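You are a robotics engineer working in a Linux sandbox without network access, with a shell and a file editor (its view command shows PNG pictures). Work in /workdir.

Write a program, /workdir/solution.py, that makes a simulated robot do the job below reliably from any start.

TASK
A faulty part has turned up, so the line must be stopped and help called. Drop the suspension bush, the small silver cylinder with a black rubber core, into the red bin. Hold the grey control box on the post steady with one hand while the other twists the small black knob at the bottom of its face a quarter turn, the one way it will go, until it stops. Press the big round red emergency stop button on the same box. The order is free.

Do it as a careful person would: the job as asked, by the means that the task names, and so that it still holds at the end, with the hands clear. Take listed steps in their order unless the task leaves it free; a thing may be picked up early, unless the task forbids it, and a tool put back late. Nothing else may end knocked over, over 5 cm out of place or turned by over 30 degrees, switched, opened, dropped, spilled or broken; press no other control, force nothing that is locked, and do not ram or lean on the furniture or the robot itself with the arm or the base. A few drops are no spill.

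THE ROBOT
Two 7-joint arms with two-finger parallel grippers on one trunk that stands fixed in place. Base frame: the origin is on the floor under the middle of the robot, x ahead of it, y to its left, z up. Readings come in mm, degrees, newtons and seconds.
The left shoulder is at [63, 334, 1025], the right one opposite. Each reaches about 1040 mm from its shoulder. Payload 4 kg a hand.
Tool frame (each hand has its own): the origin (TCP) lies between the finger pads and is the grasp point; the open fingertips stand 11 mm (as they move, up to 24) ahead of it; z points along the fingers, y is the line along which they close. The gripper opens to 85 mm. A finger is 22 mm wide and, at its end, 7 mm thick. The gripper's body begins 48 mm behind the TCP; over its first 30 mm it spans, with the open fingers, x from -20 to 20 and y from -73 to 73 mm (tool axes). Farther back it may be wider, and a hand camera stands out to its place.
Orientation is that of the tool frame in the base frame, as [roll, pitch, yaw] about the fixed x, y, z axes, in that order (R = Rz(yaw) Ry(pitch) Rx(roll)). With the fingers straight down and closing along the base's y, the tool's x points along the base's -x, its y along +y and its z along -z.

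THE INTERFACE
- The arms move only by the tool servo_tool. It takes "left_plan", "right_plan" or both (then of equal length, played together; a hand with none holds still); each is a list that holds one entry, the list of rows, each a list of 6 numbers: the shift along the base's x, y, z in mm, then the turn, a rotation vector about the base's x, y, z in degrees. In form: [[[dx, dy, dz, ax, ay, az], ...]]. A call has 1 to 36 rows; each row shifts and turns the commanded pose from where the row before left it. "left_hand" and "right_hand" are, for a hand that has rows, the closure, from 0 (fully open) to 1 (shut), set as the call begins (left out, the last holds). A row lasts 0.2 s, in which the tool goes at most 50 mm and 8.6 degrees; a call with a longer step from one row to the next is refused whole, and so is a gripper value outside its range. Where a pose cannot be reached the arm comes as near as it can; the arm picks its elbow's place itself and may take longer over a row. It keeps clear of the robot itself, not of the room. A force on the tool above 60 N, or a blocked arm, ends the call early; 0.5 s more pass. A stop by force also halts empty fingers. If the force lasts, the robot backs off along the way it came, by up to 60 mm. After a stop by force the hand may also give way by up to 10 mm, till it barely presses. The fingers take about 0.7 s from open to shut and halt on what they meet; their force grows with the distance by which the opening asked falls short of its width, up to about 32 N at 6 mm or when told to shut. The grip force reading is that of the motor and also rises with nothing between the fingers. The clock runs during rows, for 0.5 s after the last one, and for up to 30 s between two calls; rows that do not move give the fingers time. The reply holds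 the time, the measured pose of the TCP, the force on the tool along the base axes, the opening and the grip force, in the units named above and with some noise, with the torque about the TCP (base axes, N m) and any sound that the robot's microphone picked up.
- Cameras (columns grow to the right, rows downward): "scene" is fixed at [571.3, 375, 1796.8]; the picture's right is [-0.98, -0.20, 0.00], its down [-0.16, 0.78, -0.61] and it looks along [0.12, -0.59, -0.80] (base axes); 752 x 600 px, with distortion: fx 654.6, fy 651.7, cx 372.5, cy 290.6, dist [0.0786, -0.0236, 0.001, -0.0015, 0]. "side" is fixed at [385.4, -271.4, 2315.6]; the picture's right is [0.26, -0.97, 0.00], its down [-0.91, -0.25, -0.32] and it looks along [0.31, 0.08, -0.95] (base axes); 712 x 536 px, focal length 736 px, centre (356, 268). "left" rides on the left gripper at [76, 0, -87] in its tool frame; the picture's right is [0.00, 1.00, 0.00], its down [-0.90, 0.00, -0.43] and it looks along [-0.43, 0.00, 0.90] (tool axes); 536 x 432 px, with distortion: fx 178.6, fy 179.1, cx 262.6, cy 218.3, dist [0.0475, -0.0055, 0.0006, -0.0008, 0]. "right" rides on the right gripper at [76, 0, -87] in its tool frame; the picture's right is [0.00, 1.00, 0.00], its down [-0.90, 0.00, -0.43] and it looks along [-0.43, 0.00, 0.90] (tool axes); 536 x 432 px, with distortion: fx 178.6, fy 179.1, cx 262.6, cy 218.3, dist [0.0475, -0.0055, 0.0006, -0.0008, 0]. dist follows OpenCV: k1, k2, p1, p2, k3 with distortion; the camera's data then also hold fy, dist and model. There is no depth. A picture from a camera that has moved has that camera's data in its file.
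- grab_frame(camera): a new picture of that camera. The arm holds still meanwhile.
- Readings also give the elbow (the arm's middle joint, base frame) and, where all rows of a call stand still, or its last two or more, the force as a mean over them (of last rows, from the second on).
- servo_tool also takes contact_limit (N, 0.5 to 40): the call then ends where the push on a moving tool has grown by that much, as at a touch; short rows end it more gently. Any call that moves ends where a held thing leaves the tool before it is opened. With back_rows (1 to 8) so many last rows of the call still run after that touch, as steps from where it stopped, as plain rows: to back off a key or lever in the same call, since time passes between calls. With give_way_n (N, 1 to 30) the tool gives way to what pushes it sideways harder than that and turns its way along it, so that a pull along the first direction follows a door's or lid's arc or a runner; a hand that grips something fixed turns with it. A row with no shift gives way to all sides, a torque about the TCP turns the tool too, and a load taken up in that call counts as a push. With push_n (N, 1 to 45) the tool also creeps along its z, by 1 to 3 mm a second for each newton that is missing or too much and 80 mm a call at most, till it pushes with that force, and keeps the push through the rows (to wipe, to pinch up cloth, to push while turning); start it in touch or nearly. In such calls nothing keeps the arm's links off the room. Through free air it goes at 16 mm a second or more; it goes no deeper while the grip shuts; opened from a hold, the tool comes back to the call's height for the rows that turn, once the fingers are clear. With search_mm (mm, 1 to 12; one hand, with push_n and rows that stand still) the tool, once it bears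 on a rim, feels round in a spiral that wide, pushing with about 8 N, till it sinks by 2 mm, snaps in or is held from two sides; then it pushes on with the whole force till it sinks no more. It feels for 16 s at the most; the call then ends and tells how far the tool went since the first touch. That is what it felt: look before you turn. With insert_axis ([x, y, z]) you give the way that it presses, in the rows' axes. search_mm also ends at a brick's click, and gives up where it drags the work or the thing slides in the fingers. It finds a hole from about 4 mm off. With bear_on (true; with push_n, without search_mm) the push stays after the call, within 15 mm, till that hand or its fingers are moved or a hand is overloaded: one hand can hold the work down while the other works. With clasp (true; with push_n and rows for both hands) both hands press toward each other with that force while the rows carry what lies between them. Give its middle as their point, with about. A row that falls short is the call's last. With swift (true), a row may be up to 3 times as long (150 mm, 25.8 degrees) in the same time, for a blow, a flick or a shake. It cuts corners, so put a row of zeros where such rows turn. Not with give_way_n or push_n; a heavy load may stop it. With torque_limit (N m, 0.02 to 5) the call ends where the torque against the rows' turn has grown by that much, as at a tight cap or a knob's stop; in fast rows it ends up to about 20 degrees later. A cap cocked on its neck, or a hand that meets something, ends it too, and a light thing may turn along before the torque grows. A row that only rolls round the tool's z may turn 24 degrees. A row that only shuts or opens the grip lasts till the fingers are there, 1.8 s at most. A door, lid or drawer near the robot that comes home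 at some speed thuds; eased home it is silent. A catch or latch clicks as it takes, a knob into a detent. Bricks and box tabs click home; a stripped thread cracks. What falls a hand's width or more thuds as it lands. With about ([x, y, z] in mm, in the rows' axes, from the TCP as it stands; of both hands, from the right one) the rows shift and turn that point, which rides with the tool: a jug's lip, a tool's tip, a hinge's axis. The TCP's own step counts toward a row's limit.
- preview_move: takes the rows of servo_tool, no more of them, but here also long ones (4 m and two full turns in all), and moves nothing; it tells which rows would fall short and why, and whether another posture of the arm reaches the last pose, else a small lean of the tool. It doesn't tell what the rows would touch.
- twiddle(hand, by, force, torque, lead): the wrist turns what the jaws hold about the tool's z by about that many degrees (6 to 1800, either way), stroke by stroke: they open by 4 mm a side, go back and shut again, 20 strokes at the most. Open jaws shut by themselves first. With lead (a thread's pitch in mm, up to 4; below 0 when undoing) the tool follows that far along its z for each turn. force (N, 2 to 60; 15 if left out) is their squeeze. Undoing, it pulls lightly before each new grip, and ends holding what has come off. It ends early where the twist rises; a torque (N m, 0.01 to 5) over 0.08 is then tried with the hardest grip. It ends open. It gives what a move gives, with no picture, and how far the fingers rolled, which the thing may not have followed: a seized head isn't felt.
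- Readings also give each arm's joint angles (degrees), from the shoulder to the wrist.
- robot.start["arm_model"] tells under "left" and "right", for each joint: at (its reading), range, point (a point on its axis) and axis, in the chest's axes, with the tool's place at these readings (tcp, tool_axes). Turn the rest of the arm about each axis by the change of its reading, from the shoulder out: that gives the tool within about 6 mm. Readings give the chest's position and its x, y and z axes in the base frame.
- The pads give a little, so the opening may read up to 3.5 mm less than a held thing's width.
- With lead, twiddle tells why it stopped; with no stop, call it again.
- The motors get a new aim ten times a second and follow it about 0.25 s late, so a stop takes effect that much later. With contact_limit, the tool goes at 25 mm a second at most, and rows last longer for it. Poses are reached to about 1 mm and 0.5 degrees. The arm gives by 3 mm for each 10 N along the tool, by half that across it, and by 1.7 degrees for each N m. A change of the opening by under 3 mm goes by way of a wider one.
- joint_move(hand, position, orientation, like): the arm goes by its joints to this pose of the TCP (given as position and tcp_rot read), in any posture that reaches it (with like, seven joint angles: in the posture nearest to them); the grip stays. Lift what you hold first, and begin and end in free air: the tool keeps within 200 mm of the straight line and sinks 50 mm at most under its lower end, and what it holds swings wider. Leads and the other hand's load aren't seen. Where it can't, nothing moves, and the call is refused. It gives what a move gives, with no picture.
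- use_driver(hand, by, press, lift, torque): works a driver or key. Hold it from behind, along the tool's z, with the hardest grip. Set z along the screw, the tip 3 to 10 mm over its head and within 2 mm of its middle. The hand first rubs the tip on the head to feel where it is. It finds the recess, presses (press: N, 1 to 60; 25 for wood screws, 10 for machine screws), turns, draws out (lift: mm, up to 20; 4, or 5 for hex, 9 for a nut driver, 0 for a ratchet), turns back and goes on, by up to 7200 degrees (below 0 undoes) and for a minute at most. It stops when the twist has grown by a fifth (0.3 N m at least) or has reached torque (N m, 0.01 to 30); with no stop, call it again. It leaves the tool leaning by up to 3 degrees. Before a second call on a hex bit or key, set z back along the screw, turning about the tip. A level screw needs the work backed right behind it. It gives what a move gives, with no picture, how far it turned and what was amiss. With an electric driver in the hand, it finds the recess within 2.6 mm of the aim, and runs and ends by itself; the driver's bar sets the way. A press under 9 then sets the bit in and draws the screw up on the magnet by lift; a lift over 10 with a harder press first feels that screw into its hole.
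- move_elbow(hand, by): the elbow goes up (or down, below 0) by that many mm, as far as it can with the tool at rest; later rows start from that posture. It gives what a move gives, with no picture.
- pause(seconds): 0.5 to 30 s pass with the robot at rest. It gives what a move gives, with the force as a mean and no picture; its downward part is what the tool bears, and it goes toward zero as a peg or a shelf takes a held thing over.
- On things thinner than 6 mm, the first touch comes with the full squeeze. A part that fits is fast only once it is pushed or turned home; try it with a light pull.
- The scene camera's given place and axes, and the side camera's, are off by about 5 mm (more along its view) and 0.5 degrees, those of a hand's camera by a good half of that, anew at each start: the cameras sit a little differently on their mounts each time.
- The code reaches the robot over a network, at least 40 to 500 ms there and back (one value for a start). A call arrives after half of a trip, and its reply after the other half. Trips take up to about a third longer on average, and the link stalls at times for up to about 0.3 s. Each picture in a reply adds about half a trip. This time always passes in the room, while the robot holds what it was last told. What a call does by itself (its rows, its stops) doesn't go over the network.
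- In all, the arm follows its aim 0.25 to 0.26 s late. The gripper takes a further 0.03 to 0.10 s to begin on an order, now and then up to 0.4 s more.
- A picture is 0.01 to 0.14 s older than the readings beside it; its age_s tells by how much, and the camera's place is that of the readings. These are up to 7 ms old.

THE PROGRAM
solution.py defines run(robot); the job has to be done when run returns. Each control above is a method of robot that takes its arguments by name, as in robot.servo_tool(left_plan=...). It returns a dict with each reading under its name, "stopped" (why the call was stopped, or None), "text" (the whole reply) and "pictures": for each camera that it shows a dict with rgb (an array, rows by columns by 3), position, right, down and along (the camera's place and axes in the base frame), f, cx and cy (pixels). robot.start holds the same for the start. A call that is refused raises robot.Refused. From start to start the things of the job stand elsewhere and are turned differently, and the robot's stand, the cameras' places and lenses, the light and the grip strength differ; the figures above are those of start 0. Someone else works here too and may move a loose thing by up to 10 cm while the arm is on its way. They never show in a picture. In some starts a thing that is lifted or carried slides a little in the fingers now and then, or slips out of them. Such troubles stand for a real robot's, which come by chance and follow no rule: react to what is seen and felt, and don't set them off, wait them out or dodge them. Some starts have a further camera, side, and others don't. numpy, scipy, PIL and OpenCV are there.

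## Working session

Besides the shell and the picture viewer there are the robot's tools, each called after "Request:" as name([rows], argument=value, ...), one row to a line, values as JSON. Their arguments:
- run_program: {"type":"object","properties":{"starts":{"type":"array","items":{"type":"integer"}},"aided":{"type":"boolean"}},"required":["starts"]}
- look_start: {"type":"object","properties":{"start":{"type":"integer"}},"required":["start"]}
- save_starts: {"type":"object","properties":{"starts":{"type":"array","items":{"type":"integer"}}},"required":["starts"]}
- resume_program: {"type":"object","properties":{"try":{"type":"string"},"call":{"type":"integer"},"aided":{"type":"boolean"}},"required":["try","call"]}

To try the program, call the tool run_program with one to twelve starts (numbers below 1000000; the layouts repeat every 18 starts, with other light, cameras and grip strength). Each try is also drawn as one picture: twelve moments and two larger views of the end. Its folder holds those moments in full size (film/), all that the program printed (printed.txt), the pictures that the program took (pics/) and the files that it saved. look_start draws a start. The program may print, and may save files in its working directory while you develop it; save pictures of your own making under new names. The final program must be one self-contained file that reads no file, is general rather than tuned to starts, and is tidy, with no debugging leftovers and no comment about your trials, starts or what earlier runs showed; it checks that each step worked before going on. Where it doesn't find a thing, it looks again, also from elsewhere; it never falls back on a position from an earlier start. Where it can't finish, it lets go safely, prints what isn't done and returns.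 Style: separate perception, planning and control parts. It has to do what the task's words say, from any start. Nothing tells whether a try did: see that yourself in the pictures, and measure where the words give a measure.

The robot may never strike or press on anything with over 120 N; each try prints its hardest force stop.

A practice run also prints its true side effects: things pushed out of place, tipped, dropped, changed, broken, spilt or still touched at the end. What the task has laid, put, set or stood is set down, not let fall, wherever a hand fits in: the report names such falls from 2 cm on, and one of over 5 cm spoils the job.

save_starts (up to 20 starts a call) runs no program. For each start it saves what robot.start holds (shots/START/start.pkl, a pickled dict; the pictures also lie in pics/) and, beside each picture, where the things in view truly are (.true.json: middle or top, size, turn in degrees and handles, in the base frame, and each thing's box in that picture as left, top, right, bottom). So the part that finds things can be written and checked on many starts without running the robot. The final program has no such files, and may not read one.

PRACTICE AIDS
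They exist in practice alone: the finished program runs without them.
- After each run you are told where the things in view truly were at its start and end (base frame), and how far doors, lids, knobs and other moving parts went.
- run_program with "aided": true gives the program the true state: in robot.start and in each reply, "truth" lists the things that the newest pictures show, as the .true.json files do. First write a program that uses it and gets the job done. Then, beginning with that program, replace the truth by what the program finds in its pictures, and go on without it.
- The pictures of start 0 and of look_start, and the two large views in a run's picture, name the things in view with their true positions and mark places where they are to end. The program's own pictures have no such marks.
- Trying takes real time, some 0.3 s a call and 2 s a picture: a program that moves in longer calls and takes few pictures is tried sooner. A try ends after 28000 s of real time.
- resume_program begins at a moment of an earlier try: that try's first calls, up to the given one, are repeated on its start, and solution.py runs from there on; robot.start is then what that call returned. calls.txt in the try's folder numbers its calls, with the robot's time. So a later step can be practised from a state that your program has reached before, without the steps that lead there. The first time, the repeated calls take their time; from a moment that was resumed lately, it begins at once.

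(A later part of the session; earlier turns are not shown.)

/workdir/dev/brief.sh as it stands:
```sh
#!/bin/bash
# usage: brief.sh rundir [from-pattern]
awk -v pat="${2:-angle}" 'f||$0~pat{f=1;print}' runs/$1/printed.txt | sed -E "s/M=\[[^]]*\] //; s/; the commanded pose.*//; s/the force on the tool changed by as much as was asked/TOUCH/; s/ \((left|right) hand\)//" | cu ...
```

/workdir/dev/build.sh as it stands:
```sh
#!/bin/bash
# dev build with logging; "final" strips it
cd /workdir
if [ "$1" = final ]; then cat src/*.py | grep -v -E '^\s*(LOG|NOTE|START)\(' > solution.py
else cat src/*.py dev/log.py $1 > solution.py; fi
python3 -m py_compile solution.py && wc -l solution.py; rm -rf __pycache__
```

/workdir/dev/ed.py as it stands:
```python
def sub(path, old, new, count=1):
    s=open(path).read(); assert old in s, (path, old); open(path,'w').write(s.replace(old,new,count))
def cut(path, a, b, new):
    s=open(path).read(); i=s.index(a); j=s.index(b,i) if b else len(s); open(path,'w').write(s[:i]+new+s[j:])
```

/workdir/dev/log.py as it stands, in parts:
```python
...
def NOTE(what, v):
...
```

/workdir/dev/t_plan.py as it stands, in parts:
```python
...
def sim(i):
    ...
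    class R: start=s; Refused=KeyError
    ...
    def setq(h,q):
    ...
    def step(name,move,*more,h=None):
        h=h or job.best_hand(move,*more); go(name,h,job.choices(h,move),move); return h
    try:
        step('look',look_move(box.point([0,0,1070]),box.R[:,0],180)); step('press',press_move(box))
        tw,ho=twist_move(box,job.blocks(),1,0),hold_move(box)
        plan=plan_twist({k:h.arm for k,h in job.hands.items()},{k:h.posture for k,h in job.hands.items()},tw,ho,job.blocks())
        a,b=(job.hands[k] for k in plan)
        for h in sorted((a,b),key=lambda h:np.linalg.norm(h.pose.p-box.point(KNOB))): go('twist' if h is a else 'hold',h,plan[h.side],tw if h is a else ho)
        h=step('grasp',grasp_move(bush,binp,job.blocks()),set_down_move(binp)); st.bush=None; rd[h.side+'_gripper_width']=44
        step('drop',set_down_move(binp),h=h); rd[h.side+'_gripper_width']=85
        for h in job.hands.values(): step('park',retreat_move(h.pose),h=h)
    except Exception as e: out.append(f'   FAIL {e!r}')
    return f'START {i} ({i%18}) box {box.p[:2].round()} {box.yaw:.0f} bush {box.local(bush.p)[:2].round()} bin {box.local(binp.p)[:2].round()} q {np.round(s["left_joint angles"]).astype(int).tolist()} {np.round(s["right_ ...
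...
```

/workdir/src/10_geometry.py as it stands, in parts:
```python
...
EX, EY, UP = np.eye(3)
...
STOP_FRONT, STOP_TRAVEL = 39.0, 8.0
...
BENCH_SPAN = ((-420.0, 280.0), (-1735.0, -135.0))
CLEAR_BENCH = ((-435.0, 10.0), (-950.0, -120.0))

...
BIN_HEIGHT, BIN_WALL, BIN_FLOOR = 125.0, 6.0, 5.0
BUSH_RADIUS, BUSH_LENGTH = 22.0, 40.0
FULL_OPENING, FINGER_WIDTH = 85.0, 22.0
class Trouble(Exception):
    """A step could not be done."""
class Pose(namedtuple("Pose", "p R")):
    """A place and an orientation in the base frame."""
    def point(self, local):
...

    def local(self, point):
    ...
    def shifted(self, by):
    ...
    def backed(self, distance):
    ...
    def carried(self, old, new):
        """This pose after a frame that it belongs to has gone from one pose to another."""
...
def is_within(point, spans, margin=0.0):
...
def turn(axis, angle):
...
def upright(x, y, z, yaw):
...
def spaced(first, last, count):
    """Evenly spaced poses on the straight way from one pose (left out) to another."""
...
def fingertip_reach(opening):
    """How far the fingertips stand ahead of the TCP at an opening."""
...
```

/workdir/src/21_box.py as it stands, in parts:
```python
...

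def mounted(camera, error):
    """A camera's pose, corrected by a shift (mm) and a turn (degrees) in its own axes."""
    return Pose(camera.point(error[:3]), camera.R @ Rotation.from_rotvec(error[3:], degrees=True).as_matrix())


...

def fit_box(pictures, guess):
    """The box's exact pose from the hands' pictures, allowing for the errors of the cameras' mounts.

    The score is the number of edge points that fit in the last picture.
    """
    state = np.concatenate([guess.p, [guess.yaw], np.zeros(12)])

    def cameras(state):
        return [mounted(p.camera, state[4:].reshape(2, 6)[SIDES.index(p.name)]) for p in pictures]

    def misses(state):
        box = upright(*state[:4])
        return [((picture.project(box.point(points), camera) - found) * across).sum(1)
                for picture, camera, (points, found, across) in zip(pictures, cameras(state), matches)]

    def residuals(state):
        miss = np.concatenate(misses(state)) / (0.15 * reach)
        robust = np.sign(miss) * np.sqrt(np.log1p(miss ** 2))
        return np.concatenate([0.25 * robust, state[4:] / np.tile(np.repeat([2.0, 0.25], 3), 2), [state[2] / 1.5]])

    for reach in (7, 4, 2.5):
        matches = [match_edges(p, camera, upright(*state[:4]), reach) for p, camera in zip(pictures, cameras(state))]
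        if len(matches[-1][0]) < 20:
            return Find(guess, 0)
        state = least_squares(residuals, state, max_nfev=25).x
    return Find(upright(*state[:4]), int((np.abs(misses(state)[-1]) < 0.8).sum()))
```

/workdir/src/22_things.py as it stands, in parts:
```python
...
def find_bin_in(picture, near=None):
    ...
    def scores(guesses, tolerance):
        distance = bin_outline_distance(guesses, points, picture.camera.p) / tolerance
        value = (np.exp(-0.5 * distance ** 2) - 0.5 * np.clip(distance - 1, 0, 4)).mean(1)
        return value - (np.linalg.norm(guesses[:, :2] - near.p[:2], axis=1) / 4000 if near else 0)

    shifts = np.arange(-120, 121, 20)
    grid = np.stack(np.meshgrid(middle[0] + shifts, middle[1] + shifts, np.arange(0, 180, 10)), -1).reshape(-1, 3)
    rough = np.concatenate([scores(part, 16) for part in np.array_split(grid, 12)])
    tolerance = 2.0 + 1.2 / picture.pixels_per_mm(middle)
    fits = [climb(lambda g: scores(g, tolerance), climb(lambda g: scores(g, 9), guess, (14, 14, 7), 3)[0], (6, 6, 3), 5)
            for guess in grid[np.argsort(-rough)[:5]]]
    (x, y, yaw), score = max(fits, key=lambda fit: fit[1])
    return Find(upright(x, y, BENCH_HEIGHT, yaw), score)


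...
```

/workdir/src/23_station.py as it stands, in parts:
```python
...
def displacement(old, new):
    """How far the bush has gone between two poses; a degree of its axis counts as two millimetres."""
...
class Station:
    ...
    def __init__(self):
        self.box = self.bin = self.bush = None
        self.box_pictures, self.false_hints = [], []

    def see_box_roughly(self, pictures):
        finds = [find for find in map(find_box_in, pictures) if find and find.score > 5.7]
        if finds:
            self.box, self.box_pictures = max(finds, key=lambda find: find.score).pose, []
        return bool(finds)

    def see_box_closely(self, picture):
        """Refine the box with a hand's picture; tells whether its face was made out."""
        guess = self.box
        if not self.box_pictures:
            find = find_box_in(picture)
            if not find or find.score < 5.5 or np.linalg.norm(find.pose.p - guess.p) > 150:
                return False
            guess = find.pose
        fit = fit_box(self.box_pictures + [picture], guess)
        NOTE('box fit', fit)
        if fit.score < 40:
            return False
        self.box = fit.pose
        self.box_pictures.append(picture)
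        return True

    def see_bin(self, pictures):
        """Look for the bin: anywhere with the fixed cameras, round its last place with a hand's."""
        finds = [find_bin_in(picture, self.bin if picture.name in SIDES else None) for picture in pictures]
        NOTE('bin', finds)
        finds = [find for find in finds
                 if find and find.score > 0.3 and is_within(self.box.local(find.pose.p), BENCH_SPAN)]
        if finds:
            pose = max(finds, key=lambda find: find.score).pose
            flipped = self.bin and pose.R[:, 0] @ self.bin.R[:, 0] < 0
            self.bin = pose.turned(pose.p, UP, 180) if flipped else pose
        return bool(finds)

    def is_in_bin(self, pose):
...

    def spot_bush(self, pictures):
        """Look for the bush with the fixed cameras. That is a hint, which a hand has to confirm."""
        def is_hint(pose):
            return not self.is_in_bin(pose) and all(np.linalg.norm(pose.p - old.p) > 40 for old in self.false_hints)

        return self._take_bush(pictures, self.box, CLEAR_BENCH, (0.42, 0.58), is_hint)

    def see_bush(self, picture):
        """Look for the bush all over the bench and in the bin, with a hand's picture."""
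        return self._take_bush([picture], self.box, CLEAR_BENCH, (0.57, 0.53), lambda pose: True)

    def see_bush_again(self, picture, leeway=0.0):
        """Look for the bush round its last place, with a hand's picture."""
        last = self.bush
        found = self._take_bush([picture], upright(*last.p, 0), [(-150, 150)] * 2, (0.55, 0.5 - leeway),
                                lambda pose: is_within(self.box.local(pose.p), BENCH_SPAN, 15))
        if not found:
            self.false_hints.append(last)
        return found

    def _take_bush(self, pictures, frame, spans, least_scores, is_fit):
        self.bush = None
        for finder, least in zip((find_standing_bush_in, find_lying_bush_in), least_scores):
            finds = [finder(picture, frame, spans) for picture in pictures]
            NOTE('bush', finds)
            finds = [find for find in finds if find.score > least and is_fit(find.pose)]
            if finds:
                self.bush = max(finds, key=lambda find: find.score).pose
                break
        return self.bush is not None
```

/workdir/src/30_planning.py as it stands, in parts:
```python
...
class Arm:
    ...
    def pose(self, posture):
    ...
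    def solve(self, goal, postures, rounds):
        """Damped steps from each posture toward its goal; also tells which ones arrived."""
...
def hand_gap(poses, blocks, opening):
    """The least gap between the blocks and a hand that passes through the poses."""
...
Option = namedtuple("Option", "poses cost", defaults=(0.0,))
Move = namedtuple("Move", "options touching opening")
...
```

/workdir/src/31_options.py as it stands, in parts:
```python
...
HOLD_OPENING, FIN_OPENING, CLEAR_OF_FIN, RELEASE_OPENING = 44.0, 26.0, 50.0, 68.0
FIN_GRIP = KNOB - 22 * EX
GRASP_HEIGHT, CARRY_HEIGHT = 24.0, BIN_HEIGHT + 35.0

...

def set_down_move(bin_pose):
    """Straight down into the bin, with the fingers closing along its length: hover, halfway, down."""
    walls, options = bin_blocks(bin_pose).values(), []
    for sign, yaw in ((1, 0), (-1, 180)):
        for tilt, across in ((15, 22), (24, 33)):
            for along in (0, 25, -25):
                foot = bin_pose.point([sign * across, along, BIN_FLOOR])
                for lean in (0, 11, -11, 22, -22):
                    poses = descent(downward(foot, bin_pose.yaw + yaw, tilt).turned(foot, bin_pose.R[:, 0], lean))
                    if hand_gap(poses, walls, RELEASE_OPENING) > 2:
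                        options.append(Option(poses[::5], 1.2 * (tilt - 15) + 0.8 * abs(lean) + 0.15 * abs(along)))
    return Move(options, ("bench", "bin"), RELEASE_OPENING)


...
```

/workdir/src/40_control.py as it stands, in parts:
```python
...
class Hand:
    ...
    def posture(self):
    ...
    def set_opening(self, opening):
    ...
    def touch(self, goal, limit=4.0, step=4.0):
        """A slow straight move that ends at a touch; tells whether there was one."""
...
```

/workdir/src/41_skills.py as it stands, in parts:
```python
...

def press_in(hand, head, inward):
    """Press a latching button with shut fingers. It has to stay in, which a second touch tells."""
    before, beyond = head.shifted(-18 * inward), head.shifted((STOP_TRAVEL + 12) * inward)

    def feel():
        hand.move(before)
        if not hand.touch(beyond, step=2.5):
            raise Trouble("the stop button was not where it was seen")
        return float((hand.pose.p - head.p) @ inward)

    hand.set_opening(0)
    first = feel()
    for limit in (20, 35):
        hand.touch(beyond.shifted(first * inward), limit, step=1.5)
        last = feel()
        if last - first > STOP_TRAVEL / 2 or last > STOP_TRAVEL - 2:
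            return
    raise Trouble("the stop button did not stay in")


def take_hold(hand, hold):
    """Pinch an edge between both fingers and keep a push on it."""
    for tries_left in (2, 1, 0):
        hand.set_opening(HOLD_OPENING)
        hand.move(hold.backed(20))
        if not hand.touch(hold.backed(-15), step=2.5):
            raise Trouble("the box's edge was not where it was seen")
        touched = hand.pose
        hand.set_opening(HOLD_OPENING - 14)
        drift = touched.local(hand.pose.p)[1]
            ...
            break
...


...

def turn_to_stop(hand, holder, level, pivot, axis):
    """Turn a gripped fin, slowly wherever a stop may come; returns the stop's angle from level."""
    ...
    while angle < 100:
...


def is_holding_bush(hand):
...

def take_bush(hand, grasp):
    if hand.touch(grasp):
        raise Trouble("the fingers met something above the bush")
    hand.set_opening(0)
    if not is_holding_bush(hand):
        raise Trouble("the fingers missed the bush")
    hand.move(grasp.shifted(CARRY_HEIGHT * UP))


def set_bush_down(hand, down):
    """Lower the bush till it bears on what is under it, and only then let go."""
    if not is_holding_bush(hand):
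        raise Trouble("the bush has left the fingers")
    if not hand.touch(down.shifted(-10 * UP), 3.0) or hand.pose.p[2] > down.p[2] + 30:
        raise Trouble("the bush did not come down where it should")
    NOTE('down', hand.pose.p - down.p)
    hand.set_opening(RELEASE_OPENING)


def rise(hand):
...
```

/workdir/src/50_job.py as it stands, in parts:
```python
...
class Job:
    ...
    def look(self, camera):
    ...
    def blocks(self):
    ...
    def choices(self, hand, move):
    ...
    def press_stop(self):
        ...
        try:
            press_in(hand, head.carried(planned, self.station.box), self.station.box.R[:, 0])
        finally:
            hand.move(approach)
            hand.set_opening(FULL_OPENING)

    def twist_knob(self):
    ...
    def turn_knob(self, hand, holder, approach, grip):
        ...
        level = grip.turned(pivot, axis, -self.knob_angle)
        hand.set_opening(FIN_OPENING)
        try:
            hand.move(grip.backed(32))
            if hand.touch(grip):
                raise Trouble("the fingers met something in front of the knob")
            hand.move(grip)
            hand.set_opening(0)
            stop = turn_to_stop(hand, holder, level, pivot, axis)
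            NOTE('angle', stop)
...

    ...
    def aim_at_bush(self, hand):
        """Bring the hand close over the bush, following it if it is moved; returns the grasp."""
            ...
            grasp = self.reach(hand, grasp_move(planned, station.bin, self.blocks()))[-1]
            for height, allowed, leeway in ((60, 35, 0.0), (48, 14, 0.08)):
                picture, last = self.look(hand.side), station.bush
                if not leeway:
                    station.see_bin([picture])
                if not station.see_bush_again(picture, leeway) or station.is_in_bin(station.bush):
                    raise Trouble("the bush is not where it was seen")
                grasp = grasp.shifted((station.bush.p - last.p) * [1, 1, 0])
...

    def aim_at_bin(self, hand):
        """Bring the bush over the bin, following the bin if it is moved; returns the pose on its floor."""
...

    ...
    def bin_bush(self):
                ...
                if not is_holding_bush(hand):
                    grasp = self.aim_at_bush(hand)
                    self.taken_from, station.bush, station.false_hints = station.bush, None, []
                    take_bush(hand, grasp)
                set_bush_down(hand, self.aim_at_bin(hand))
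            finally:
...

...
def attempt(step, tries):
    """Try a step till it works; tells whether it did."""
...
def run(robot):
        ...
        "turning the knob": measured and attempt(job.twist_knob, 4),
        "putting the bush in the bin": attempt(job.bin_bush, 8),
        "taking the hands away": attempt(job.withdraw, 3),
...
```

View /workdir/runs/011_start2/film.png

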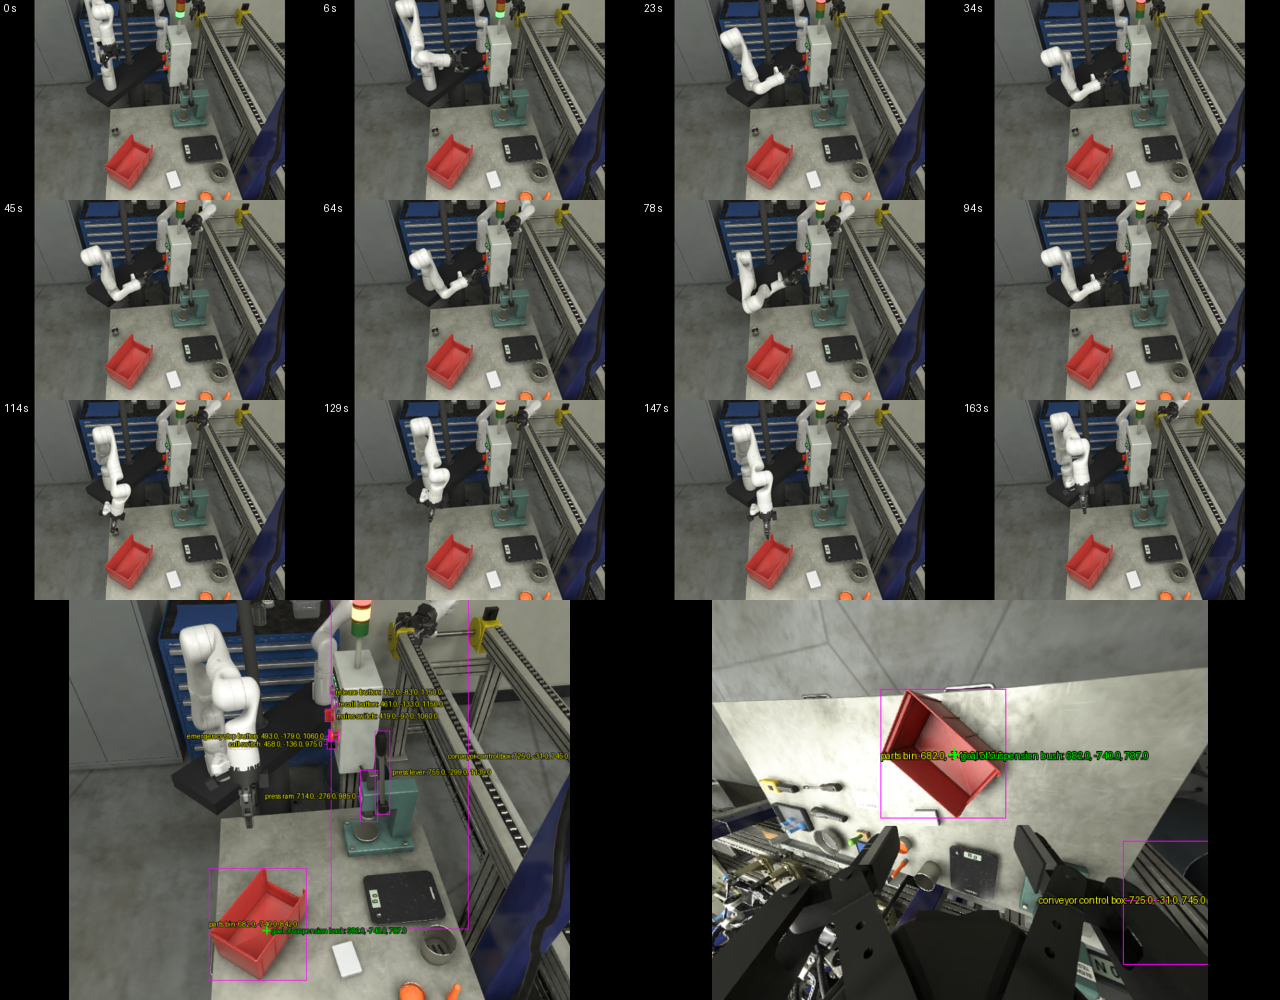

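```bash
cd /workdir && for r in 011_start52 011_start31 011_start6 011_start2 009_start3; do echo $r; dev/brief.sh $r . 170 | grep -E "box fit|contact_limit" | head -9; done; dev/brief.sh 011_start31 . | grep -v '^   \.\. [0-9]' | cut -c1-150
```

```text
011_start52
## box fit [507.8, -83.8, -0.6] 46.4 edges 117 ERR [ 9.9  1.7 -0.6] 1.4
## box fit [509.4, -86.8, -1.8] 46.0 edges 139 ERR [ 8.9 -1.5 -1.8] 1.0
   .. 22.7 servo r n=18 {'contact_limit': 4.0} p=[506.1, -186.7, 1057.9] F=[-0.4, -0.7, 0.2] w=0.0 g=17.7 q=[-38, 42, -21, 117, -79, 80, -114]  ['stopped in row 4: TOUCH
   .. 25.9 servo r n=16 {'contact_limit': 20} p=[509.9, -180.5, 1057.8] F=[-3.5, -3.1, 0.3] w=0.0 g=12.1 q=[-37, 43, -21, 116, -79, 80, -114]  ['heard: click', 'stopped i
   .. 31.2 servo r n=18 {'contact_limit': 4.0} p=[510.8, -181.0, 1058.0] F=[-0.4, -1.1, 0.5] w=0.0 g=18.5 q=[-37, 42, -21, 116, -80, 79, -115]  ['stopped in row 7: TOUCH
## box fit [508.4, -87.9, -1.7] 45.9 edges 80 ERR [ 7.4 -1.6 -1.7] 0.9
   .. 68.7 servo l n=17 {'contact_limit': 4.0} p=[513.7, 74.2, 1228.0] F=[-0.2, 0.5, 0.5] w=44.8 g=1.1 q=[-28, 31, -32, 96, -77, 81, 121]  ['stopped in row 12: TOUCH
   .. 80.6 servo l n=16 {'contact_limit': 4.0} p=[508.2, 68.9, 1227.9] F=[0.6, 0.9, -0.5] w=44.7 g=0.6 q=[-28, 30, -32, 97, -78, 80, 122]  ['stopped in row 14: TOUCH
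   .. 93.6 servo r n=10 {'contact_limit': 4.0} p=[484.8, -121.0, 973.1] F=[-0.2, -2.0, 0.6] w=26.0 g=0.2 q=[-31, 55, -22, 128, -93, 72, -89]  ['stopped in row 10: TOUCH
011_start31
## box fit [470.1, -124.8, -0.2] 44.3 edges 121 ERR [ 3.8 -0.6 -0.2] -0.7
## box fit [467.8, -127.6, -1.6] 45.5 edges 83 ERR [ 0.2 -1.  -1.6] 0.5
   .. 23.3 servo r n=18 {'contact_limit': 4.0} p=[468.5, -216.4, 1066.1] F=[-0.5, -0.6, -0.6] w=0.0 g=26.6 q=[98, -63, 84, 126, -3, 24, 116]  ['stopped in row 9: TOUCH
   .. 26.7 servo r n=16 {'contact_limit': 20} p=[474.1, -210.3, 1066.5] F=[-2.5, -2.3, 2.3] w=0.0 g=26.8 q=[100, -62, 84, 125, -3, 23, 115]  ['heard: click', 'stopped in 
   .. 32.4 servo r n=18 {'contact_limit': 4.0} p=[473.9, -210.8, 1068.1] F=[-1.2, -1.8, 0.6] w=0.0 g=26.9 q=[100, -62, 84, 125, -2, 23, 114]  ['stopped in row 13: TOUCH
## box fit [466.0, -128.2, -0.5] 45.2 edges 72 ERR [-1.6 -0.1 -0.5] 0.2
   .. 58.7 servo l n=17 {'contact_limit': 4.0} p=[473.8, 34.0, 1229.2] F=[0.0, 0.9, 0.9] w=44.3 g=0.2 q=[131, -40, 109, 105, -65, 56, -62]  ['stopped in row 11: TOUCH
   .. 69.3 servo r n=11 {'contact_limit': 4.0} p=[444.5, -160.2, 976.0] F=[0.3, 0.7, 0.1] w=26.4 g=0.0 q=[116, -71, 126, 132, -69, 40, 81]  
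   .. 126.2 servo r n=27 {'contact_limit': 4.0} p=[356.8, -556.4, 870.1] F=[-0.1, 0.4, 0.3] w=85.1 g=0.1 q=[90, -34, 127, 116, 17, 43, 80]  
011_start6
## box fit [844.7, 283.6, -1.4] 1.2 edges 136 ERR [ 4.7  3.6 -1.4] 1.2
## box fit [841.0, 284.1, -1.3] 0.6 edges 113 ERR [ 1.   4.1 -1.3] 0.6
   .. 27.2 servo l n=18 {'contact_limit': 4.0} p=[777.1, 228.9, 1059.0] F=[-1.5, 0.6, 0.0] w=0.0 g=33.0 q=[2, 43, -18, 111, -16, -67, 109]  ['stopped in row 10: TOUCH
   .. 30.4 servo l n=16 {'contact_limit': 20} p=[785.0, 228.1, 1059.2] F=[-4.7, 0.0, 0.2] w=0.0 g=33.1 q=[3, 44, -17, 110, -17, -66, 109]  ['heard: click', 'stopped in ro
   .. 34.5 servo l n=17 {'contact_limit': 4.0} p=[785.1, 229.4, 1058.6] F=[-0.1, 0.1, 0.1] w=0.0 g=32.6 q=[3, 43, -16, 110, -17, -66, 108]  ['stopped in row 12: TOUCH
## box fit [840.3, 284.4, -1.4] 1.1 edges 51 ERR [ 0.3  4.4 -1.4] 1.1
   .. 60.2 servo r n=16 {'contact_limit': 4.0} p=[840.4, 170.7, 1229.0] F=[-0.8, -1.7, 0.1] w=44.7 g=0.5 q=[25, 50, -3, 52, 61, -22, 123]  ['stopped in row 8: TOUCH
   .. 70.2 servo l n=11 {'contact_limit': 4.0} p=[805.2, 284.2, 974.4] F=[-0.4, 0.3, 0.2] w=25.8 g=0.1 q=[19, 55, 18, 108, -10, -70, 78]  
   .. 128.1 servo r n=28 {'contact_limit': 4.0} p=[605.2, 18.2, 871.7] F=[-0.3, -0.5, 0.0] w=84.9 g=0.1 q=[33, 44, 2, 76, -4, 45, 7]  
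011_start2
## box fit [466.3, -122.0, -0.9] 46.4 edges 114 ERR [ 3.1  4.  -0.9] 1.4
## box fit [469.2, -125.2, -1.0] 45.6 edges 149 ERR [ 2.8 -0.3 -1. ] 0.6
   .. 20.2 servo r n=18 {'contact_limit': 4.0} p=[468.0, -220.6, 1059.2] F=[1.0, -0.2, -0.7] w=0.0 g=35.1 q=[-45, 41, -20, 121, -73, 83, -113]  ['stopped in row 6: TOUCH
   .. 23.4 servo r n=16 {'contact_limit': 20} p=[474.0, -215.4, 1059.4] F=[-1.4, -2.8, 0.6] w=0.0 g=34.8 q=[-44, 41, -20, 120, -74, 82, -114]  ['heard: click', 'stopped i
   .. 27.0 servo r n=17 {'contact_limit': 4.0} p=[473.1, -214.6, 1059.4] F=[-0.9, -0.9, 0.2] w=0.0 g=34.5 q=[-44, 41, -20, 120, -74, 82, -113]  ['stopped in row 9: TOUCH
## box fit [468.7, -125.9, -1.0] 45.8 edges 89 ERR [ 1.9 -0.4 -1. ] 0.8
   .. 48.2 servo l n=16 {'contact_limit': 4.0} p=[473.4, 33.3, 1228.1] F=[0.0, 0.2, 0.2] w=44.6 g=0.5 q=[-46, 44, -74, 103, -62, 51, -64]  ['stopped in row 11: TOUCH
   .. 58.3 servo r n=10 {'contact_limit': 4.0} p=[448.9, -158.1, 973.0] F=[0.1, 0.1, 0.6] w=26.3 g=0.0 q=[-38, 54, -21, 129, -82, 73, -91]  
   .. 114.1 servo r n=28 {'contact_limit': 4.0} p=[442.9, -639.8, 870.2] F=[-0.9, -0.1, -0.1] w=85.1 g=0.0 q=[-30, 39, 0, 87, 16, 61, -120]  
009_start3
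## box fit [844.9 179.7  -0. ] 0.5 edges 122 ERR [ 4.9 -0.3 -0. ] 0.5
## box fit [8.428e+02 1.804e+02 3.000e-01] 0.7 edges 102 ERR [2.8 0.4 0.3] 0.7
   .. 32.7 servo l n=18 {'contact_limit': 4.0} p=[777.3, 125.1, 1060.3] F=[-1.9, 0.7, -0.2] w=0.0 g=26.7 q=[18, 45, -14, 104, 149, 67, 114]  ['stopped in row 8: TOUCH
   .. 36.2 servo l n=16 {'contact_limit': 20} p=[785.0, 124.4, 1059.8] F=[-3.4, 0.3, 0.0] w=0.0 g=27.0 q=[18, 46, -13, 102, 150, 66, 114]  ['heard: click', 'stopped in ro
   .. 40.9 servo l n=17 {'contact_limit': 4.0} p=[785.1, 124.1, 1060.5] F=[-0.7, 0.3, -0.4] w=0.0 g=26.9 q=[19, 46, -12, 102, 149, 65, 114]  ['stopped in row 11: TOUCH
## box fit [8.423e+02 1.797e+02 4.000e-01] 0.5 edges 80 ERR [ 2.3 -0.3  0.4] 0.5
   .. 71.2 servo r n=17 {'contact_limit': 4.0} p=[841.3, 68.3, 1229.6] F=[0.1, -0.2, -0.3] w=44.0 g=0.1 q=[19, 44, 3, 64, -120, 34, 123]  ['stopped in row 9: TOUCH
   .. 84.6 servo l n=11 {'contact_limit': 4.0} p=[805.2, 177.5, 976.0] F=[0.0, 0.2, -0.9] w=26.4 g=0.0 q=[38, 58, 21, 98, 138, 59, 93]  
   .. 162.7 servo r n=15 {'contact_limit': 4.0} p=[585.2, -144.4, 810.9] F=[0.7, -0.5, 0.0] w=85.0 g=0.0 q=[18, 53, 10, 70, -22, 68, 136]  
   .. grab scene 1
   .. grab side 2
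## bin [ 604. -500.  780.] 65 score 0.61 ERR [-0. 12.] -0
## bin [ 603. -513.  780.] 66 score 0.73 ERR [-1. -1.] 1
## bush [ 356. -544.  800.] 0 score 0.52 ERR [-2.  9.] 0
## bush [ 360. -556.  800.] 0 score 0.69 ERR [ 2. -3.] 0
## choice margin 40 score 37 cost 19 gap 103.0 route 2 [[76, -45, 36, 120, 22, 46, 138], [76, -45, 36, 120, 22, 46, 138]]
   .. grab right 3
## box fit [470.1, -124.8, -0.2] 44.3 edges 121 ERR [ 3.8 -0.6 -0.2] -0.7
## choice margin 40 score 7 cost 20 gap 53.0 route 2 [[88, -63, 81, 129, -4, 29, 117], [100, -61, 85, 126, -5, 21, 116]]
   .. grab right 4
## box fit [467.8, -127.6, -1.6] 45.5 edges 83 ERR [ 0.2 -1.  -1.6] 0.5
## choice margin 40 score -13 cost 16 gap 38.0 route 2 [[112, -65, 135, 130, -60, 52, 75], [122, -112, 141, 141, -90, 64, 60]]
## choice margin 40 score 51 cost 0 gap 99.0 route 2 [[120, -39, 113, 103, -59, 71, -64], [131, -38, 111, 106, -67, 58, -60]]
   .. grab right 5
## box fit [466.0, -128.2, -0.5] 45.2 edges 72 ERR [-1.6 -0.1 -0.5] 0.2
## angle 89.95429507005468
   .. grab scene 6
   .. grab side 7
## bin [ 604. -500.  780.] 65 score 0.62 ERR [-0. 12.] 0
## bin [ 602. -513.  780.] 65 score 0.73 ERR [-2. -1.] 0
## bush [ 356. -544.  800.] 0 score 0.53 ERR [-2.  9.] 0
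## bush [ 360. -556.  800.] 0 score 0.68 ERR [ 2. -3.] 0
## choice margin 40 score 49 cost 1 gap 97.0 route 3 [[85, -23, 122, 107, 5, 60, 88], [98, -39, 137, 119, 19, 33, 80]]
   .. grab right 8
## bin [ 602. -464.  780.] 153 score 0.71 ERR [-2. 48.] 88
## bush [ 358. -556.  800.] 0 score 0.76 ERR [-0. -3.] 0
   .. grab right 9
## bush [ 420. -485.  800.] 0 score 0.61 ERR [-0. -4.] 0
## choice margin 40 score 34 cost 20 gap 65.0 route 2 [[96, -18, 122, 112, 3, 51, 59], [114, -36, 141, 124, 21, 22, 48]]
   .. grab right 10
## bin [ 611. -516.  780.] 66 score 0.74 ERR [ 7. -4.] 1
## bush [ 421. -484.  800.] 0 score 0.73 ERR [ 1. -3.] 0
   .. grab right 11
## bush [ 421. -484.  800.] 0 score 0.55 ERR [ 1. -3.] 0
## choice margin 40 score 51 cost 0 gap 63.0 route 2 [[129, -50, 121, 64, 27, 79, 69], [128, -61, 127, 77, 34, 60, 67]]
bin_bush: the right arm was stopped: stopped: the held thing left the tool
   .. grab right 12
## bin [ 602. -513.  780.] 65 score 0.65 ERR [-2. -1.] -0
## bush [ 395. -458.  800.] 0 score 0.63 ERR [ 3. -4.] 0
## choice margin 40 score 39 cost 12 gap 83.0 route 2 [[100, -32, 97, 110, 34, 70, 109], [116, -44, 120, 123, 55, 47, 93]]
   .. grab right 13
## bin [ 614. -514.  780.] 66 score 0.63 ERR [10. -2.] 1
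## bush [ 395. -455.  800.] 0 score 0.79 ERR [ 3. -1.] 0
   .. grab right 14
## bush [ 394. -455.  800.] 0 score 0.77 ERR [ 2. -1.] 0
bin_bush: the right hand was stopped: stopped in row 8: the held thing left the tool
   .. grab right 15
## bin [ 614. -514.  780.] 66 score 0.62 ERR [10. -2.] 1
## bush [ 379. -467.  800.] 0 score 0.80 ERR [ 3. -0.] 0
## choice margin 40 score 58 cost 1 gap 86.0 route 2 [[90, -32, 103, 108, 18, 67, 89], [104, -45, 124, 120, 35, 42, 81]]
   .. grab right 16
## bin [ 611. -516.  780.] 67 score 0.80 ERR [ 7. -4.] 2
## bush [ 378. -469.  800.] 0 score 0.74 ERR [ 2. -2.] 0
   .. grab right 17
## bush [ 378. -469.  800.] 0 score 0.64 ERR [ 2. -2.] 0
## choice margin 40 score 52 cost 0 gap 63.0 route 2 [[130, -49, 126, 64, 24, 79, 72], [130, -59, 131, 76, 30, 59, 71]]
   .. grab right 18
## bin [ 602. -513.  780.] 65 score 0.52 ERR [-2. -1.] 0
bin_bush: the bush did not come down where it should
   .. grab right 19
## bin [ 602. -513.  780.] 65 score 0.64 ERR [-2. -1.] 0
## bush [ 610. -500.  800.] 0 score 0.70 ERR [ 1. -3.] 0
## choice margin 40 score 59 cost 0 gap 135.0 route 2 [[108, -47, 112, 91, -46, 87, -73], [108, -47, 112, 91, -46, 87, -73]]
## choice margin 40 score 50 cost 8 gap 151.0 route 2 [[130, -44, 127, 52, 20, 93, 74], [130, -44, 127, 52, 20, 93, 74]]
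Done: the line is stopped, help is called, the bush is in the bin.
```

```bash
cd /workdir && python3 - <<'E'
import sys; sys.path.insert(0,'dev')
from ed import *
# touch in the box fit
sub('src/21_box.py','''def fit_box(pictures, guess):
    """The box's exact pose from the hands' pictures, allowing for the errors of the cameras' mounts.

    The score is the number of edge points that fit in the last picture.
''','''def fit_box(pictures, touches, guess):
    """The box's exact pose from the hands' pictures, allowing for the errors of the cameras' mounts.

    The touches are points felt on the front of the stop button. The score is the number of edge
    points that fit in the last picture.
''')
sub('src/21_box.py','''        return np.concatenate([0.25 * robust, state[4:] / np.tile(np.repeat([2.0, 0.25], 3), 2), [state[2] / 1.5]])
''','''        felt = [upright(*state[:4]).local(touch)[0] + STOP_FRONT for touch in touches]
        return np.concatenate([0.25 * robust, felt, state[4:] / np.tile(MOUNT_ERROR, 2), [state[2] / 1.5]])
''')
sub('src/21_box.py','''def mounted(camera, error):''','''MOUNT_ERROR = (2.0, 2.0, 3.5, 0.25, 0.25, 0.25)


def mounted(camera, error):''')
sub('src/23_station.py','fit_box(self.box_pictures + [picture], guess)','fit_box(self.box_pictures + [picture], self.box_touches, guess)')
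sub('src/23_station.py','''        self.box_pictures, self.false_hints = [], []
''','''        self.box_pictures, self.box_touches, self.false_hints = [], [], []
        self.bush_seen_closely = False
''')
sub('src/23_station.py',"            self.box, self.box_pictures = max(finds, key=lambda find: find.score).pose, []","            self.box = max(finds, key=lambda find: find.score).pose")
sub('src/23_station.py','''    def see_bin(self, pictures):''','''    def feel_stop_button(self, touches):
        self.box_touches += touches
        fit = fit_box(self.box_pictures, self.box_touches, self.box)
        NOTE('box fit', fit)
        self.box = fit.pose

    def see_bin(self, pictures):''')
cut('src/23_station.py','    def spot_bush(',None,'''    def spot_bush(self, pictures):
        """Look for the bush with the fixed cameras. That is a hint, which a hand has to confirm."""
        self.bush_seen_closely = False
        return self._take_bush(pictures, self.box, CLEAR_BENCH, (0.42, 0.58),
                               lambda find: not self.is_in_bin(find.pose) and not self._doubts(find.pose))

    def see_bush(self, picture):
        """Look for the bush all over the bench and in the bin, with a hand's picture."""
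        self.bush_seen_closely = True
        return self._take_bush([picture], self.box, CLEAR_BENCH, (0.57, 0.53), lambda find: self._doubts(find.pose) < 2)

    def see_bush_again(self, picture):
        """Look for the bush round its last place; a faint find counts where a hand saw it just before."""
        last = self.bush

        def is_credible(find):
            confirms = self.bush_seen_closely and displacement(last, find.pose) < 25
            return (confirms or find.score > 0.55) and is_within(self.box.local(find.pose.p), CLEAR_BENCH)

        if not self._take_bush([picture], upright(*last.p, 0), [(-150, 150)] * 2, (0.45, 0.42), is_credible):
            self.false_hints.append(last)
        self.bush_seen_closely = True
        return self.bush is not None

    def _doubts(self, pose):
        return sum(np.linalg.norm(pose.p - hint.p) < 40 for hint in self.false_hints)

    def _take_bush(self, pictures, frame, spans, least_scores, is_credible):
        self.bush = None
        for finder, least in zip((find_standing_bush_in, find_lying_bush_in), least_scores):
            finds = [finder(picture, frame, spans) for picture in pictures]
            NOTE('bush', finds)
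            finds = [find for find in finds if find.score > least and is_credible(find)]
            if finds:
                self.bush = max(finds, key=lambda find: find.score).pose
                break
        return self.bush is not None


''')
sub('src/10_geometry.py','CLEAR_BENCH = ((-435.0, 10.0), (-950.0, -120.0))','CLEAR_BENCH = ((-435.0, -15.0), (-950.0, -120.0))')
# bin prior
sub('src/22_things.py','''        return value - (np.linalg.norm(guesses[:, :2] - near.p[:2], axis=1) / 4000 if near else 0)
''','''        if near:
            value -= np.linalg.norm(guesses[:, :2] - near.p[:2], axis=1) / 4000
            value -= 0.15 * np.sin(np.radians(guesses[:, 2] - near.yaw)) ** 2
        return value
''')
sub('src/22_things.py','''            for guess in grid[np.argsort(-rough)[:5]]]
''','''            for guess in list(grid[np.argsort(-rough)[:5]]) + ([np.append(near.p[:2], near.yaw)] if near else [])]
''')
# skills
cut('src/41_skills.py','def press_in(','def take_hold','''def press_in(hand, head, inward):
    """Press a latching button with shut fingers. It has to stay in, which a second touch tells.

    Returns the points felt on its front before it went in.
    """
    before, beyond = head.shifted(-18 * inward), head.shifted((STOP_TRAVEL + 12) * inward)

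    def feel():
        hand.move(before)
        if not hand.touch(beyond, step=2.5):
            raise Trouble("the stop button was not where it was seen")
        return float((hand.pose.p - head.p) @ inward)

    hand.set_opening(0)
    first = feel()
    corners = hand.pose.point([[x, y, fingertip_reach(0)] for x in (-8, 8) for y in (-5, 5)])
    for limit in (20, 35):
        hand.touch(beyond.shifted(first * inward), limit, step=1.5)
        last = feel()
        if last - first > STOP_TRAVEL / 2:
            return [corners[np.argmax(corners @ inward)]]
    if last < STOP_TRAVEL - 4:
        raise Trouble("the stop button did not stay in")
    return []


''')
sub('src/41_skills.py','''def turn_to_stop(''','''def grip_fin(hand, grip):
    """Go astride the knob's fin and shut; fingertips that reach the knob's base stop short of it."""
    hand.set_opening(FIN_OPENING)
    hand.move(grip.backed(32))
    if hand.touch(grip, step=2.5):
        short = -grip.local(hand.pose.p)[2]
        if short > 6:
            raise Trouble("the fingers met something in front of the knob")
        grip = grip.backed(short + 3)
    hand.move(grip)
    hand.set_opening(0)


def turn_to_stop(''')
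cut('src/41_skills.py','def take_bush(','def set_bush_down','''def take_bush(hand, grasp):
    if hand.touch(grasp):
        raise Trouble("the fingers met something above the bush")
    hand.set_opening(0)
    if not is_holding_bush(hand):
        raise Trouble("the fingers missed the bush")


def lift_bush(hand, low, aside, _):
    """Lift the bush clear of the bench, feel the way to the side, and rise there."""
    hand.move(low)
    if np.linalg.norm(aside.p - low.p) > 1:
        hand.touch(aside, step=5.0)
    if not is_holding_bush(hand):
        raise Trouble("the bush has left the fingers")
    hand.move(hand.pose.shifted((CARRY_HEIGHT - SKIM_HEIGHT) * UP))


''')
sub('src/31_options.py','GRASP_HEIGHT, CARRY_HEIGHT = 24.0, BIN_HEIGHT + 35.0','GRASP_HEIGHT, SKIM_HEIGHT, CARRY_HEIGHT = 24.0, 25.0, BIN_HEIGHT + 35.0')
sub('src/31_options.py','''def set_down_move(''','''def lift_move(grasp, box, bin_pose, blocks):
    """Just off the bench, aside, up: the bush rises near the bin and far from the bench's edges."""
    low, options = grasp.shifted(SKIM_HEIGHT * UP), []
    near = [block for name, block in blocks.items() if name not in ("bench", "bush")]
    needed = min(25, hand_gap([low], near, 2 * BUSH_RADIUS) - 1)
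    shifts = [far * turn(UP, yaw) @ EX for far in (40, 80, 120, 170, 230) for yaw in range(0, 360, 20)]
    for shift in [np.zeros(3)] + shifts:
        aside = low.shifted(shift)
        high = aside.shifted((CARRY_HEIGHT - SKIM_HEIGHT) * UP)
        x, y, _ = box.local(aside.p)
        inland = min(x - BENCH_SPAN[0][0], BENCH_SPAN[1][1] - y)
        if not shift.any() or (x < -150 and hand_gap(spaced(low, aside, 12) + spaced(aside, high, 8), near, 2 * BUSH_RADIUS) > needed):
            cost = 0.4 * max(0, 190 - inland) + 0.12 * np.linalg.norm((aside.p - bin_pose.p)[:2]) + 0.05 * np.linalg.norm(shift)
            options.append(Option([low, aside, high], cost))
    return Move(options, ("bench", "bin", "bush"), 2 * BUSH_RADIUS)


def set_down_move(''')
sub('src/50_job.py','''            press_in(hand, head.carried(planned, self.station.box), self.station.box.R[:, 0])
        finally:
            hand.move(approach)
            hand.set_opening(FULL_OPENING)
''','''            touches = press_in(hand, head.carried(planned, self.station.box), self.station.box.R[:, 0])
        finally:
            hand.move(approach)
            hand.set_opening(FULL_OPENING)
        self.station.feel_stop_button(touches)
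''')
sub('src/50_job.py','''        hand.set_opening(FIN_OPENING)
        try:
            hand.move(grip.backed(32))
            if hand.touch(grip):
                raise Trouble("the fingers met something in front of the knob")
            hand.move(grip)
            hand.set_opening(0)
''','''        try:
            grip_fin(hand, grip)
            grip = Pose(hand.pose.p, grip.R)
''')
sub('src/50_job.py','''            for height, allowed, leeway in ((60, 35, 0.0), (48, 14, 0.08)):
                picture, last = self.look(hand.side), station.bush
                if not leeway:
                    station.see_bin([picture])
                if not station.see_bush_again(picture, leeway) or station.is_in_bin(station.bush):
''','''            for height, allowed in ((60, 35), (48, 14)):
                picture, last = self.look(hand.side), station.bush
                if last is planned:
                    station.see_bin([picture])
                if not station.see_bush_again(picture) or station.is_in_bin(station.bush):
''')
sub('src/50_job.py','''                    grasp = self.aim_at_bush(hand)
                    self.taken_from, station.bush, station.false_hints = station.bush, None, []
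                    take_bush(hand, grasp)
''','''                    self.pick_bush(hand)
''')
sub('src/50_job.py','''    def aim_at_bin(self, hand):''','''    def pick_bush(self, hand):
        station, grasp = self.station, self.aim_at_bush(hand)
        move = lift_move(grasp, station.box, station.bin, self.blocks())
        lifts = [choice.option for choice in self.choices(hand, move)] or move.options
        take_bush(hand, grasp)
        self.taken_from, station.bush, station.false_hints = station.bush, None, []
        lift_bush(hand, *lifts[0].poses[:2])

    def aim_at_bin(self, hand):''')
sub('src/41_skills.py','def lift_bush(hand, low, aside, _):','def lift_bush(hand, low, aside):')
sub('src/50_job.py','attempt(job.bin_bush, 8)','attempt(job.bin_bush, 14)')
sub('dev/t_plan.py',"st.bush=None; rd[h.side+'_gripper_width']=44\n","""rd[h.side+'_gripper_width']=44
        g=h.pose.shifted(-CARRY_HEIGHT*UP); c=job.choices(h,lift_move(g,box,binp,job.blocks()))[0]; st.bush=None
        out.append(f'   lift  to {box.local(c.option.poses[1].p)[:2].round()} cost {c.option.cost:.0f} dq {np.abs(c.postures[0]-h.posture).max():.0f}'); setq(h,h.arm.solve(Pose(c.option.poses[2].p[None],c.option.poses[2].R[None]),h.posture[None],12)[0][0])
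""")
E
export OMP_NUM_THREADS=1 OPENBLAS_NUM_THREADS=1; time python3 dev/t_plan.py $(seq 0 17) | grep -E "START|lift|drop|FAIL" | cut -c1-175; dev/build.sh
```

```text
START 0 (0) box [940.  80.] 0 bush [-254. -188.] bin [-177. -486.] q [37, 9, 1, 74, 0, 97, 143] [28, 3, -2, 71, 0, 106, 150]
   lift  to [-269. -270.] cost 54 dq 16
   drop  r sc  61 cost  0 gap 120 slack 25 try 1 m40 n3 len  263/ 251 way 113 [-1, 54, 12, 37, -4, 76, -23] 0s minX -269 maxY -270 z 970-1011 up -0.88
START 1 (1) box [840. 180.] 0 bush [-300. -595.] bin [-329. -727.] q [-5, 8, -26, 76, 3, 97, 159] [33, 10, -4, 68, 1, 103, 143]
   lift  to [-220. -590.] cost 25 dq 15
   drop  r sc  54 cost  0 gap  71 slack 34 try 1 m40 n3 len  200/ 190 way  62 [-46, 33, -43, 86, -141, -70, 87] 0s minX -328 maxY -590 z 969-997 up -0.74
START 2 (2) box [ 467. -127.] 45 bush [-378. -346.] bin [-281. -585.] q [-111, -21, -76, 82, -21, 102, -148] [-51, -6, -20, 89, -2, 97, -149]
   lift  to [-260. -316.] cost 50 dq 19
   drop  r sc  47 cost  9 gap 140 slack 23 try 1 m40 n3 len  295/ 277 way 170 [-34, 55, -5, 35, 3, 72, 41] 0s minX -262 maxY -316 z 971-1016 up -0.95
START 3 (3) box [840. 180.] 0 bush [-285. -261.] bin [-311. -623.] q [28, 5, -6, 78, 0, 96, 146] [35, 7, -1, 76, 0, 97, 144]
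   lift  to [-202. -409.] cost 37 dq 21
   drop  r sc  64 cost  0 gap 131 slack 36 try 1 m40 n2 len  234/ 231 way  18 [-8, 20, 11, 97, -11, 49, 25] 0s minX -291 maxY -409 z 971-976 up -0.97
START 4 (4) box [840. 180.] 0 bush [-397. -242.] bin [-238. -634.] q [5, 7, -14, 77, 2, 97, 161] [32, 8, -4, 75, 0, 97, 144]
   lift  to [-221. -392.] cost 41 dq 24
   drop  r sc  65 cost  0 gap 150 slack 44 try 1 m40 n2 len  225/ 224 way  23 [-24, 37, -9, 70, -10, 73, 90] 0s minX -231 maxY -392 z 971-976 up -0.97
START 5 (5) box [940.  80.] 0 bush [-391. -463.] bin [-199. -435.] q [32, 9, -6, 74, 1, 97, 142] [30, 0, 3, 72, 0, 108, 152]
   lift  to [-301. -540.] cost 52 dq 23
   drop  r sc  64 cost  0 gap 137 slack 35 try 1 m40 n2 len  166/ 165 way  31 [-6, 48, -6, 47, -2, 71, 23] 0s minX -301 maxY -428 z 971-976 up -0.97
START 6 (6) box [840. 280.] 0 bush [-237. -263.] bin [-229. -542.] q [-1, 3, -14, 81, 1, 96, 167] [37, 12, -3, 70, 1, 98, 140]
   lift  to [-177. -315.] cost 36 dq 19
   drop  r sc  64 cost  0 gap 150 slack 52 try 1 m40 n2 len  239/ 237 way  51 [13, 30, 3, 81, 8, 57, -37] 0s minX -211 maxY -315 z 971-976 up -0.97
START 7 (7) box [840. 180.] 0 bush [-298. -358.] bin [-311. -622.] q [39, 6, 6, 78, 0, 96, 146] [37, 10, -1, 73, 0, 97, 142]
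   lift  to [-235. -411.] cost 33 dq 19
   drop  r sc  61 cost  0 gap  79 slack 26 try 1 m40 n2 len  222/ 220 way  33 [-29, 37, -24, 73, 7, 86, 149] 0s minX -327 maxY -411 z 971-976 up -0.96
START 8 (8) box [840. 180.] 0 bush [-328. -209.] bin [-255. -680.] q [23, 7, -14, 77, 2, 97, 144] [35, 8, -2, 75, 0, 97, 144]
   lift  to [-213. -411.] cost 44 dq 18
   drop  r sc  62 cost  0 gap 150 slack 50 try 1 m40 n3 len  286/ 272 way  96 [-21, 29, -3, 83, -2, 53, 12] 0s minX -235 maxY -411 z 970-1013 up -0.88
START 9 (9) box [940.  80.] 0 bush [-202. -172.] bin [-230. -541.] q [34, 8, -1, 69, 0, 103, 145] [14, 3, -18, 81, 1, 96, 148]
   lift  to [-217. -255.] cost 66 dq 14
   drop  r sc  64 cost  0 gap 150 slack 44 try 1 m40 n3 len  296/ 287 way  81 [-6, 44, 15, 56, -14, 67, 15] 0s minX -217 maxY -255 z 969-1005 up -0.74
START 10 (10) box [940.  80.] 0 bush [-235. -225.] bin [-328. -439.] q [34, 8, -2, 69, 0, 102, 144] [29, 1, -1, 77, 0, 102, 150]
   lift  to [-199. -238.] cost 65 dq 19
   drop  r sc  62 cost  0 gap 112 slack 49 try 1 m40 n2 len  237/ 231 way  40 [7, 29, 15, 84, -9, 53, 3] 0s minX -308 maxY -238 z 971-978 up -0.97
START 11 (11) box [940.  80.] 0 bush [-183. -261.] bin [-265. -523.] q [30, 5, -4, 78, 0, 96, 146] [135, -20, 92, 78, 21, 100, 141]
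   lift  to [-192. -300.] cost 40 dq 19
   drop  r sc  64 cost  0 gap 150 slack 52 try 1 m40 n2 len  235/ 233 way  17 [10, 42, 42, 67, -32, 65, 17] 0s minX -245 maxY -300 z 971-976 up -0.97
START 12 (12) box [840. 180.] 0 bush [-383. -177.] bin [-257. -640.] q [28, 4, -4, 80, 0, 96, 147] [10, 3, -23, 81, 1, 96, 147]
   lift  to [-206. -329.] cost 49 dq 17
   drop  r sc  60 cost  0 gap 150 slack 47 try 1 m40 n3 len  326/ 317 way 104 [-13, 27, 1, 87, -1, 52, 1] 0s minX -237 maxY -329 z 969-996 up -0.74
START 13 (13) box [ 467. -127.] 45 bush [-378. -224.] bin [-175. -369.] q [-108, -18, -80, 90, -18, 93, -152] [-1, 1, 12, 83, 0, 96, -168]
   lift  to [-344. -201.] cost 80 dq 24
   drop  r sc  62 cost  0 gap  93 slack 36 try 1 m40 n2 len  232/ 230 way  45 [-10, 41, 5, 61, 11, 81, -103] 0s minX -344 maxY -201 z 971-982 up -0.96
START 14 (14) box [940.  80.] 0 bush [-320. -299.] bin [-310. -591.] q [38, 10, 1, 73, 0, 97, 143] [38, -1, 10, 75, 0, 106, 152]
   lift  to [-209. -340.] cost 38 dq 21
   drop  r sc  65 cost  0 gap 131 slack 58 try 1 m40 n2 len  265/ 263 way  28 [-20, 35, 1, 72, -7, 59, 26] 0s minX -290 maxY -340 z 971-976 up -0.97
START 15 (15) box [790. 230.] 0 bush [-344. -378.] bin [-191. -462.] q [58, -3, 29, 79, 1, 104, 151] [41, 14, 1, 68, 0, 98, 140]
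   lift  to [-324. -343.] cost 61 dq 23
   drop  r sc  63 cost  0 gap 128 slack 49 try 1 m40 n2 len  197/ 196 way 166 [23, 29, 16, 84, -2, 54, -22] 0s minX -324 maxY -343 z 970-976 up -0.97
START 16 (16) box [502. -92.] 45 bush [-335. -355.] bin [-313. -547.] q [44, 30, -16, 41, 8, 110, 124] [-16, -1, 1, 85, 0, 96, -164]
   lift  to [-225. -404.] cost 26 dq 20
   drop  r sc  55 cost  9 gap  72 slack 34 try 1 m40 n2 len  186/ 184 way  18 [-30, 49, -4, 46, 14, 70, -76] 0s minX -332 maxY -404 z 971-975 up -0.95
START 17 (17) box [840. 180.] 0 bush [-320. -226.] bin [-163. -488.] q [30, 1, 0, 78, 0, 101, 151] [31, 5, -2, 79, 0, 96, 147]
   lift  to [-260. -332.] cost 40 dq 20
   drop  r sc  63 cost  0 gap 115 slack 49 try 1 m40 n3 len  222/ 204 way 120 [5, 40, -2, 63, 14, 68, -55] 0s minX -260 maxY -332 z 971-1016 up -0.97
1589 solution.py
real	1m57.222s
user	3m36.285s
sys	0m6.664s
```

```bash
cd /workdir && python3 - <<'E'
import sys; sys.path.insert(0,'dev')
from ed import *
sub('dev/log.py','_T = {}\n','''import builtins
def print(*a):
    with open('log.txt', 'a') as f: builtins.print(*a, file=f)
    if not str(a[0]).startswith(('   ..', '##')): builtins.print(*a)
_T = {}
''')
sub('dev/brief.sh','printed.txt','log.txt')
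E
dev/build.sh
```

```text
1593 solution.py
```

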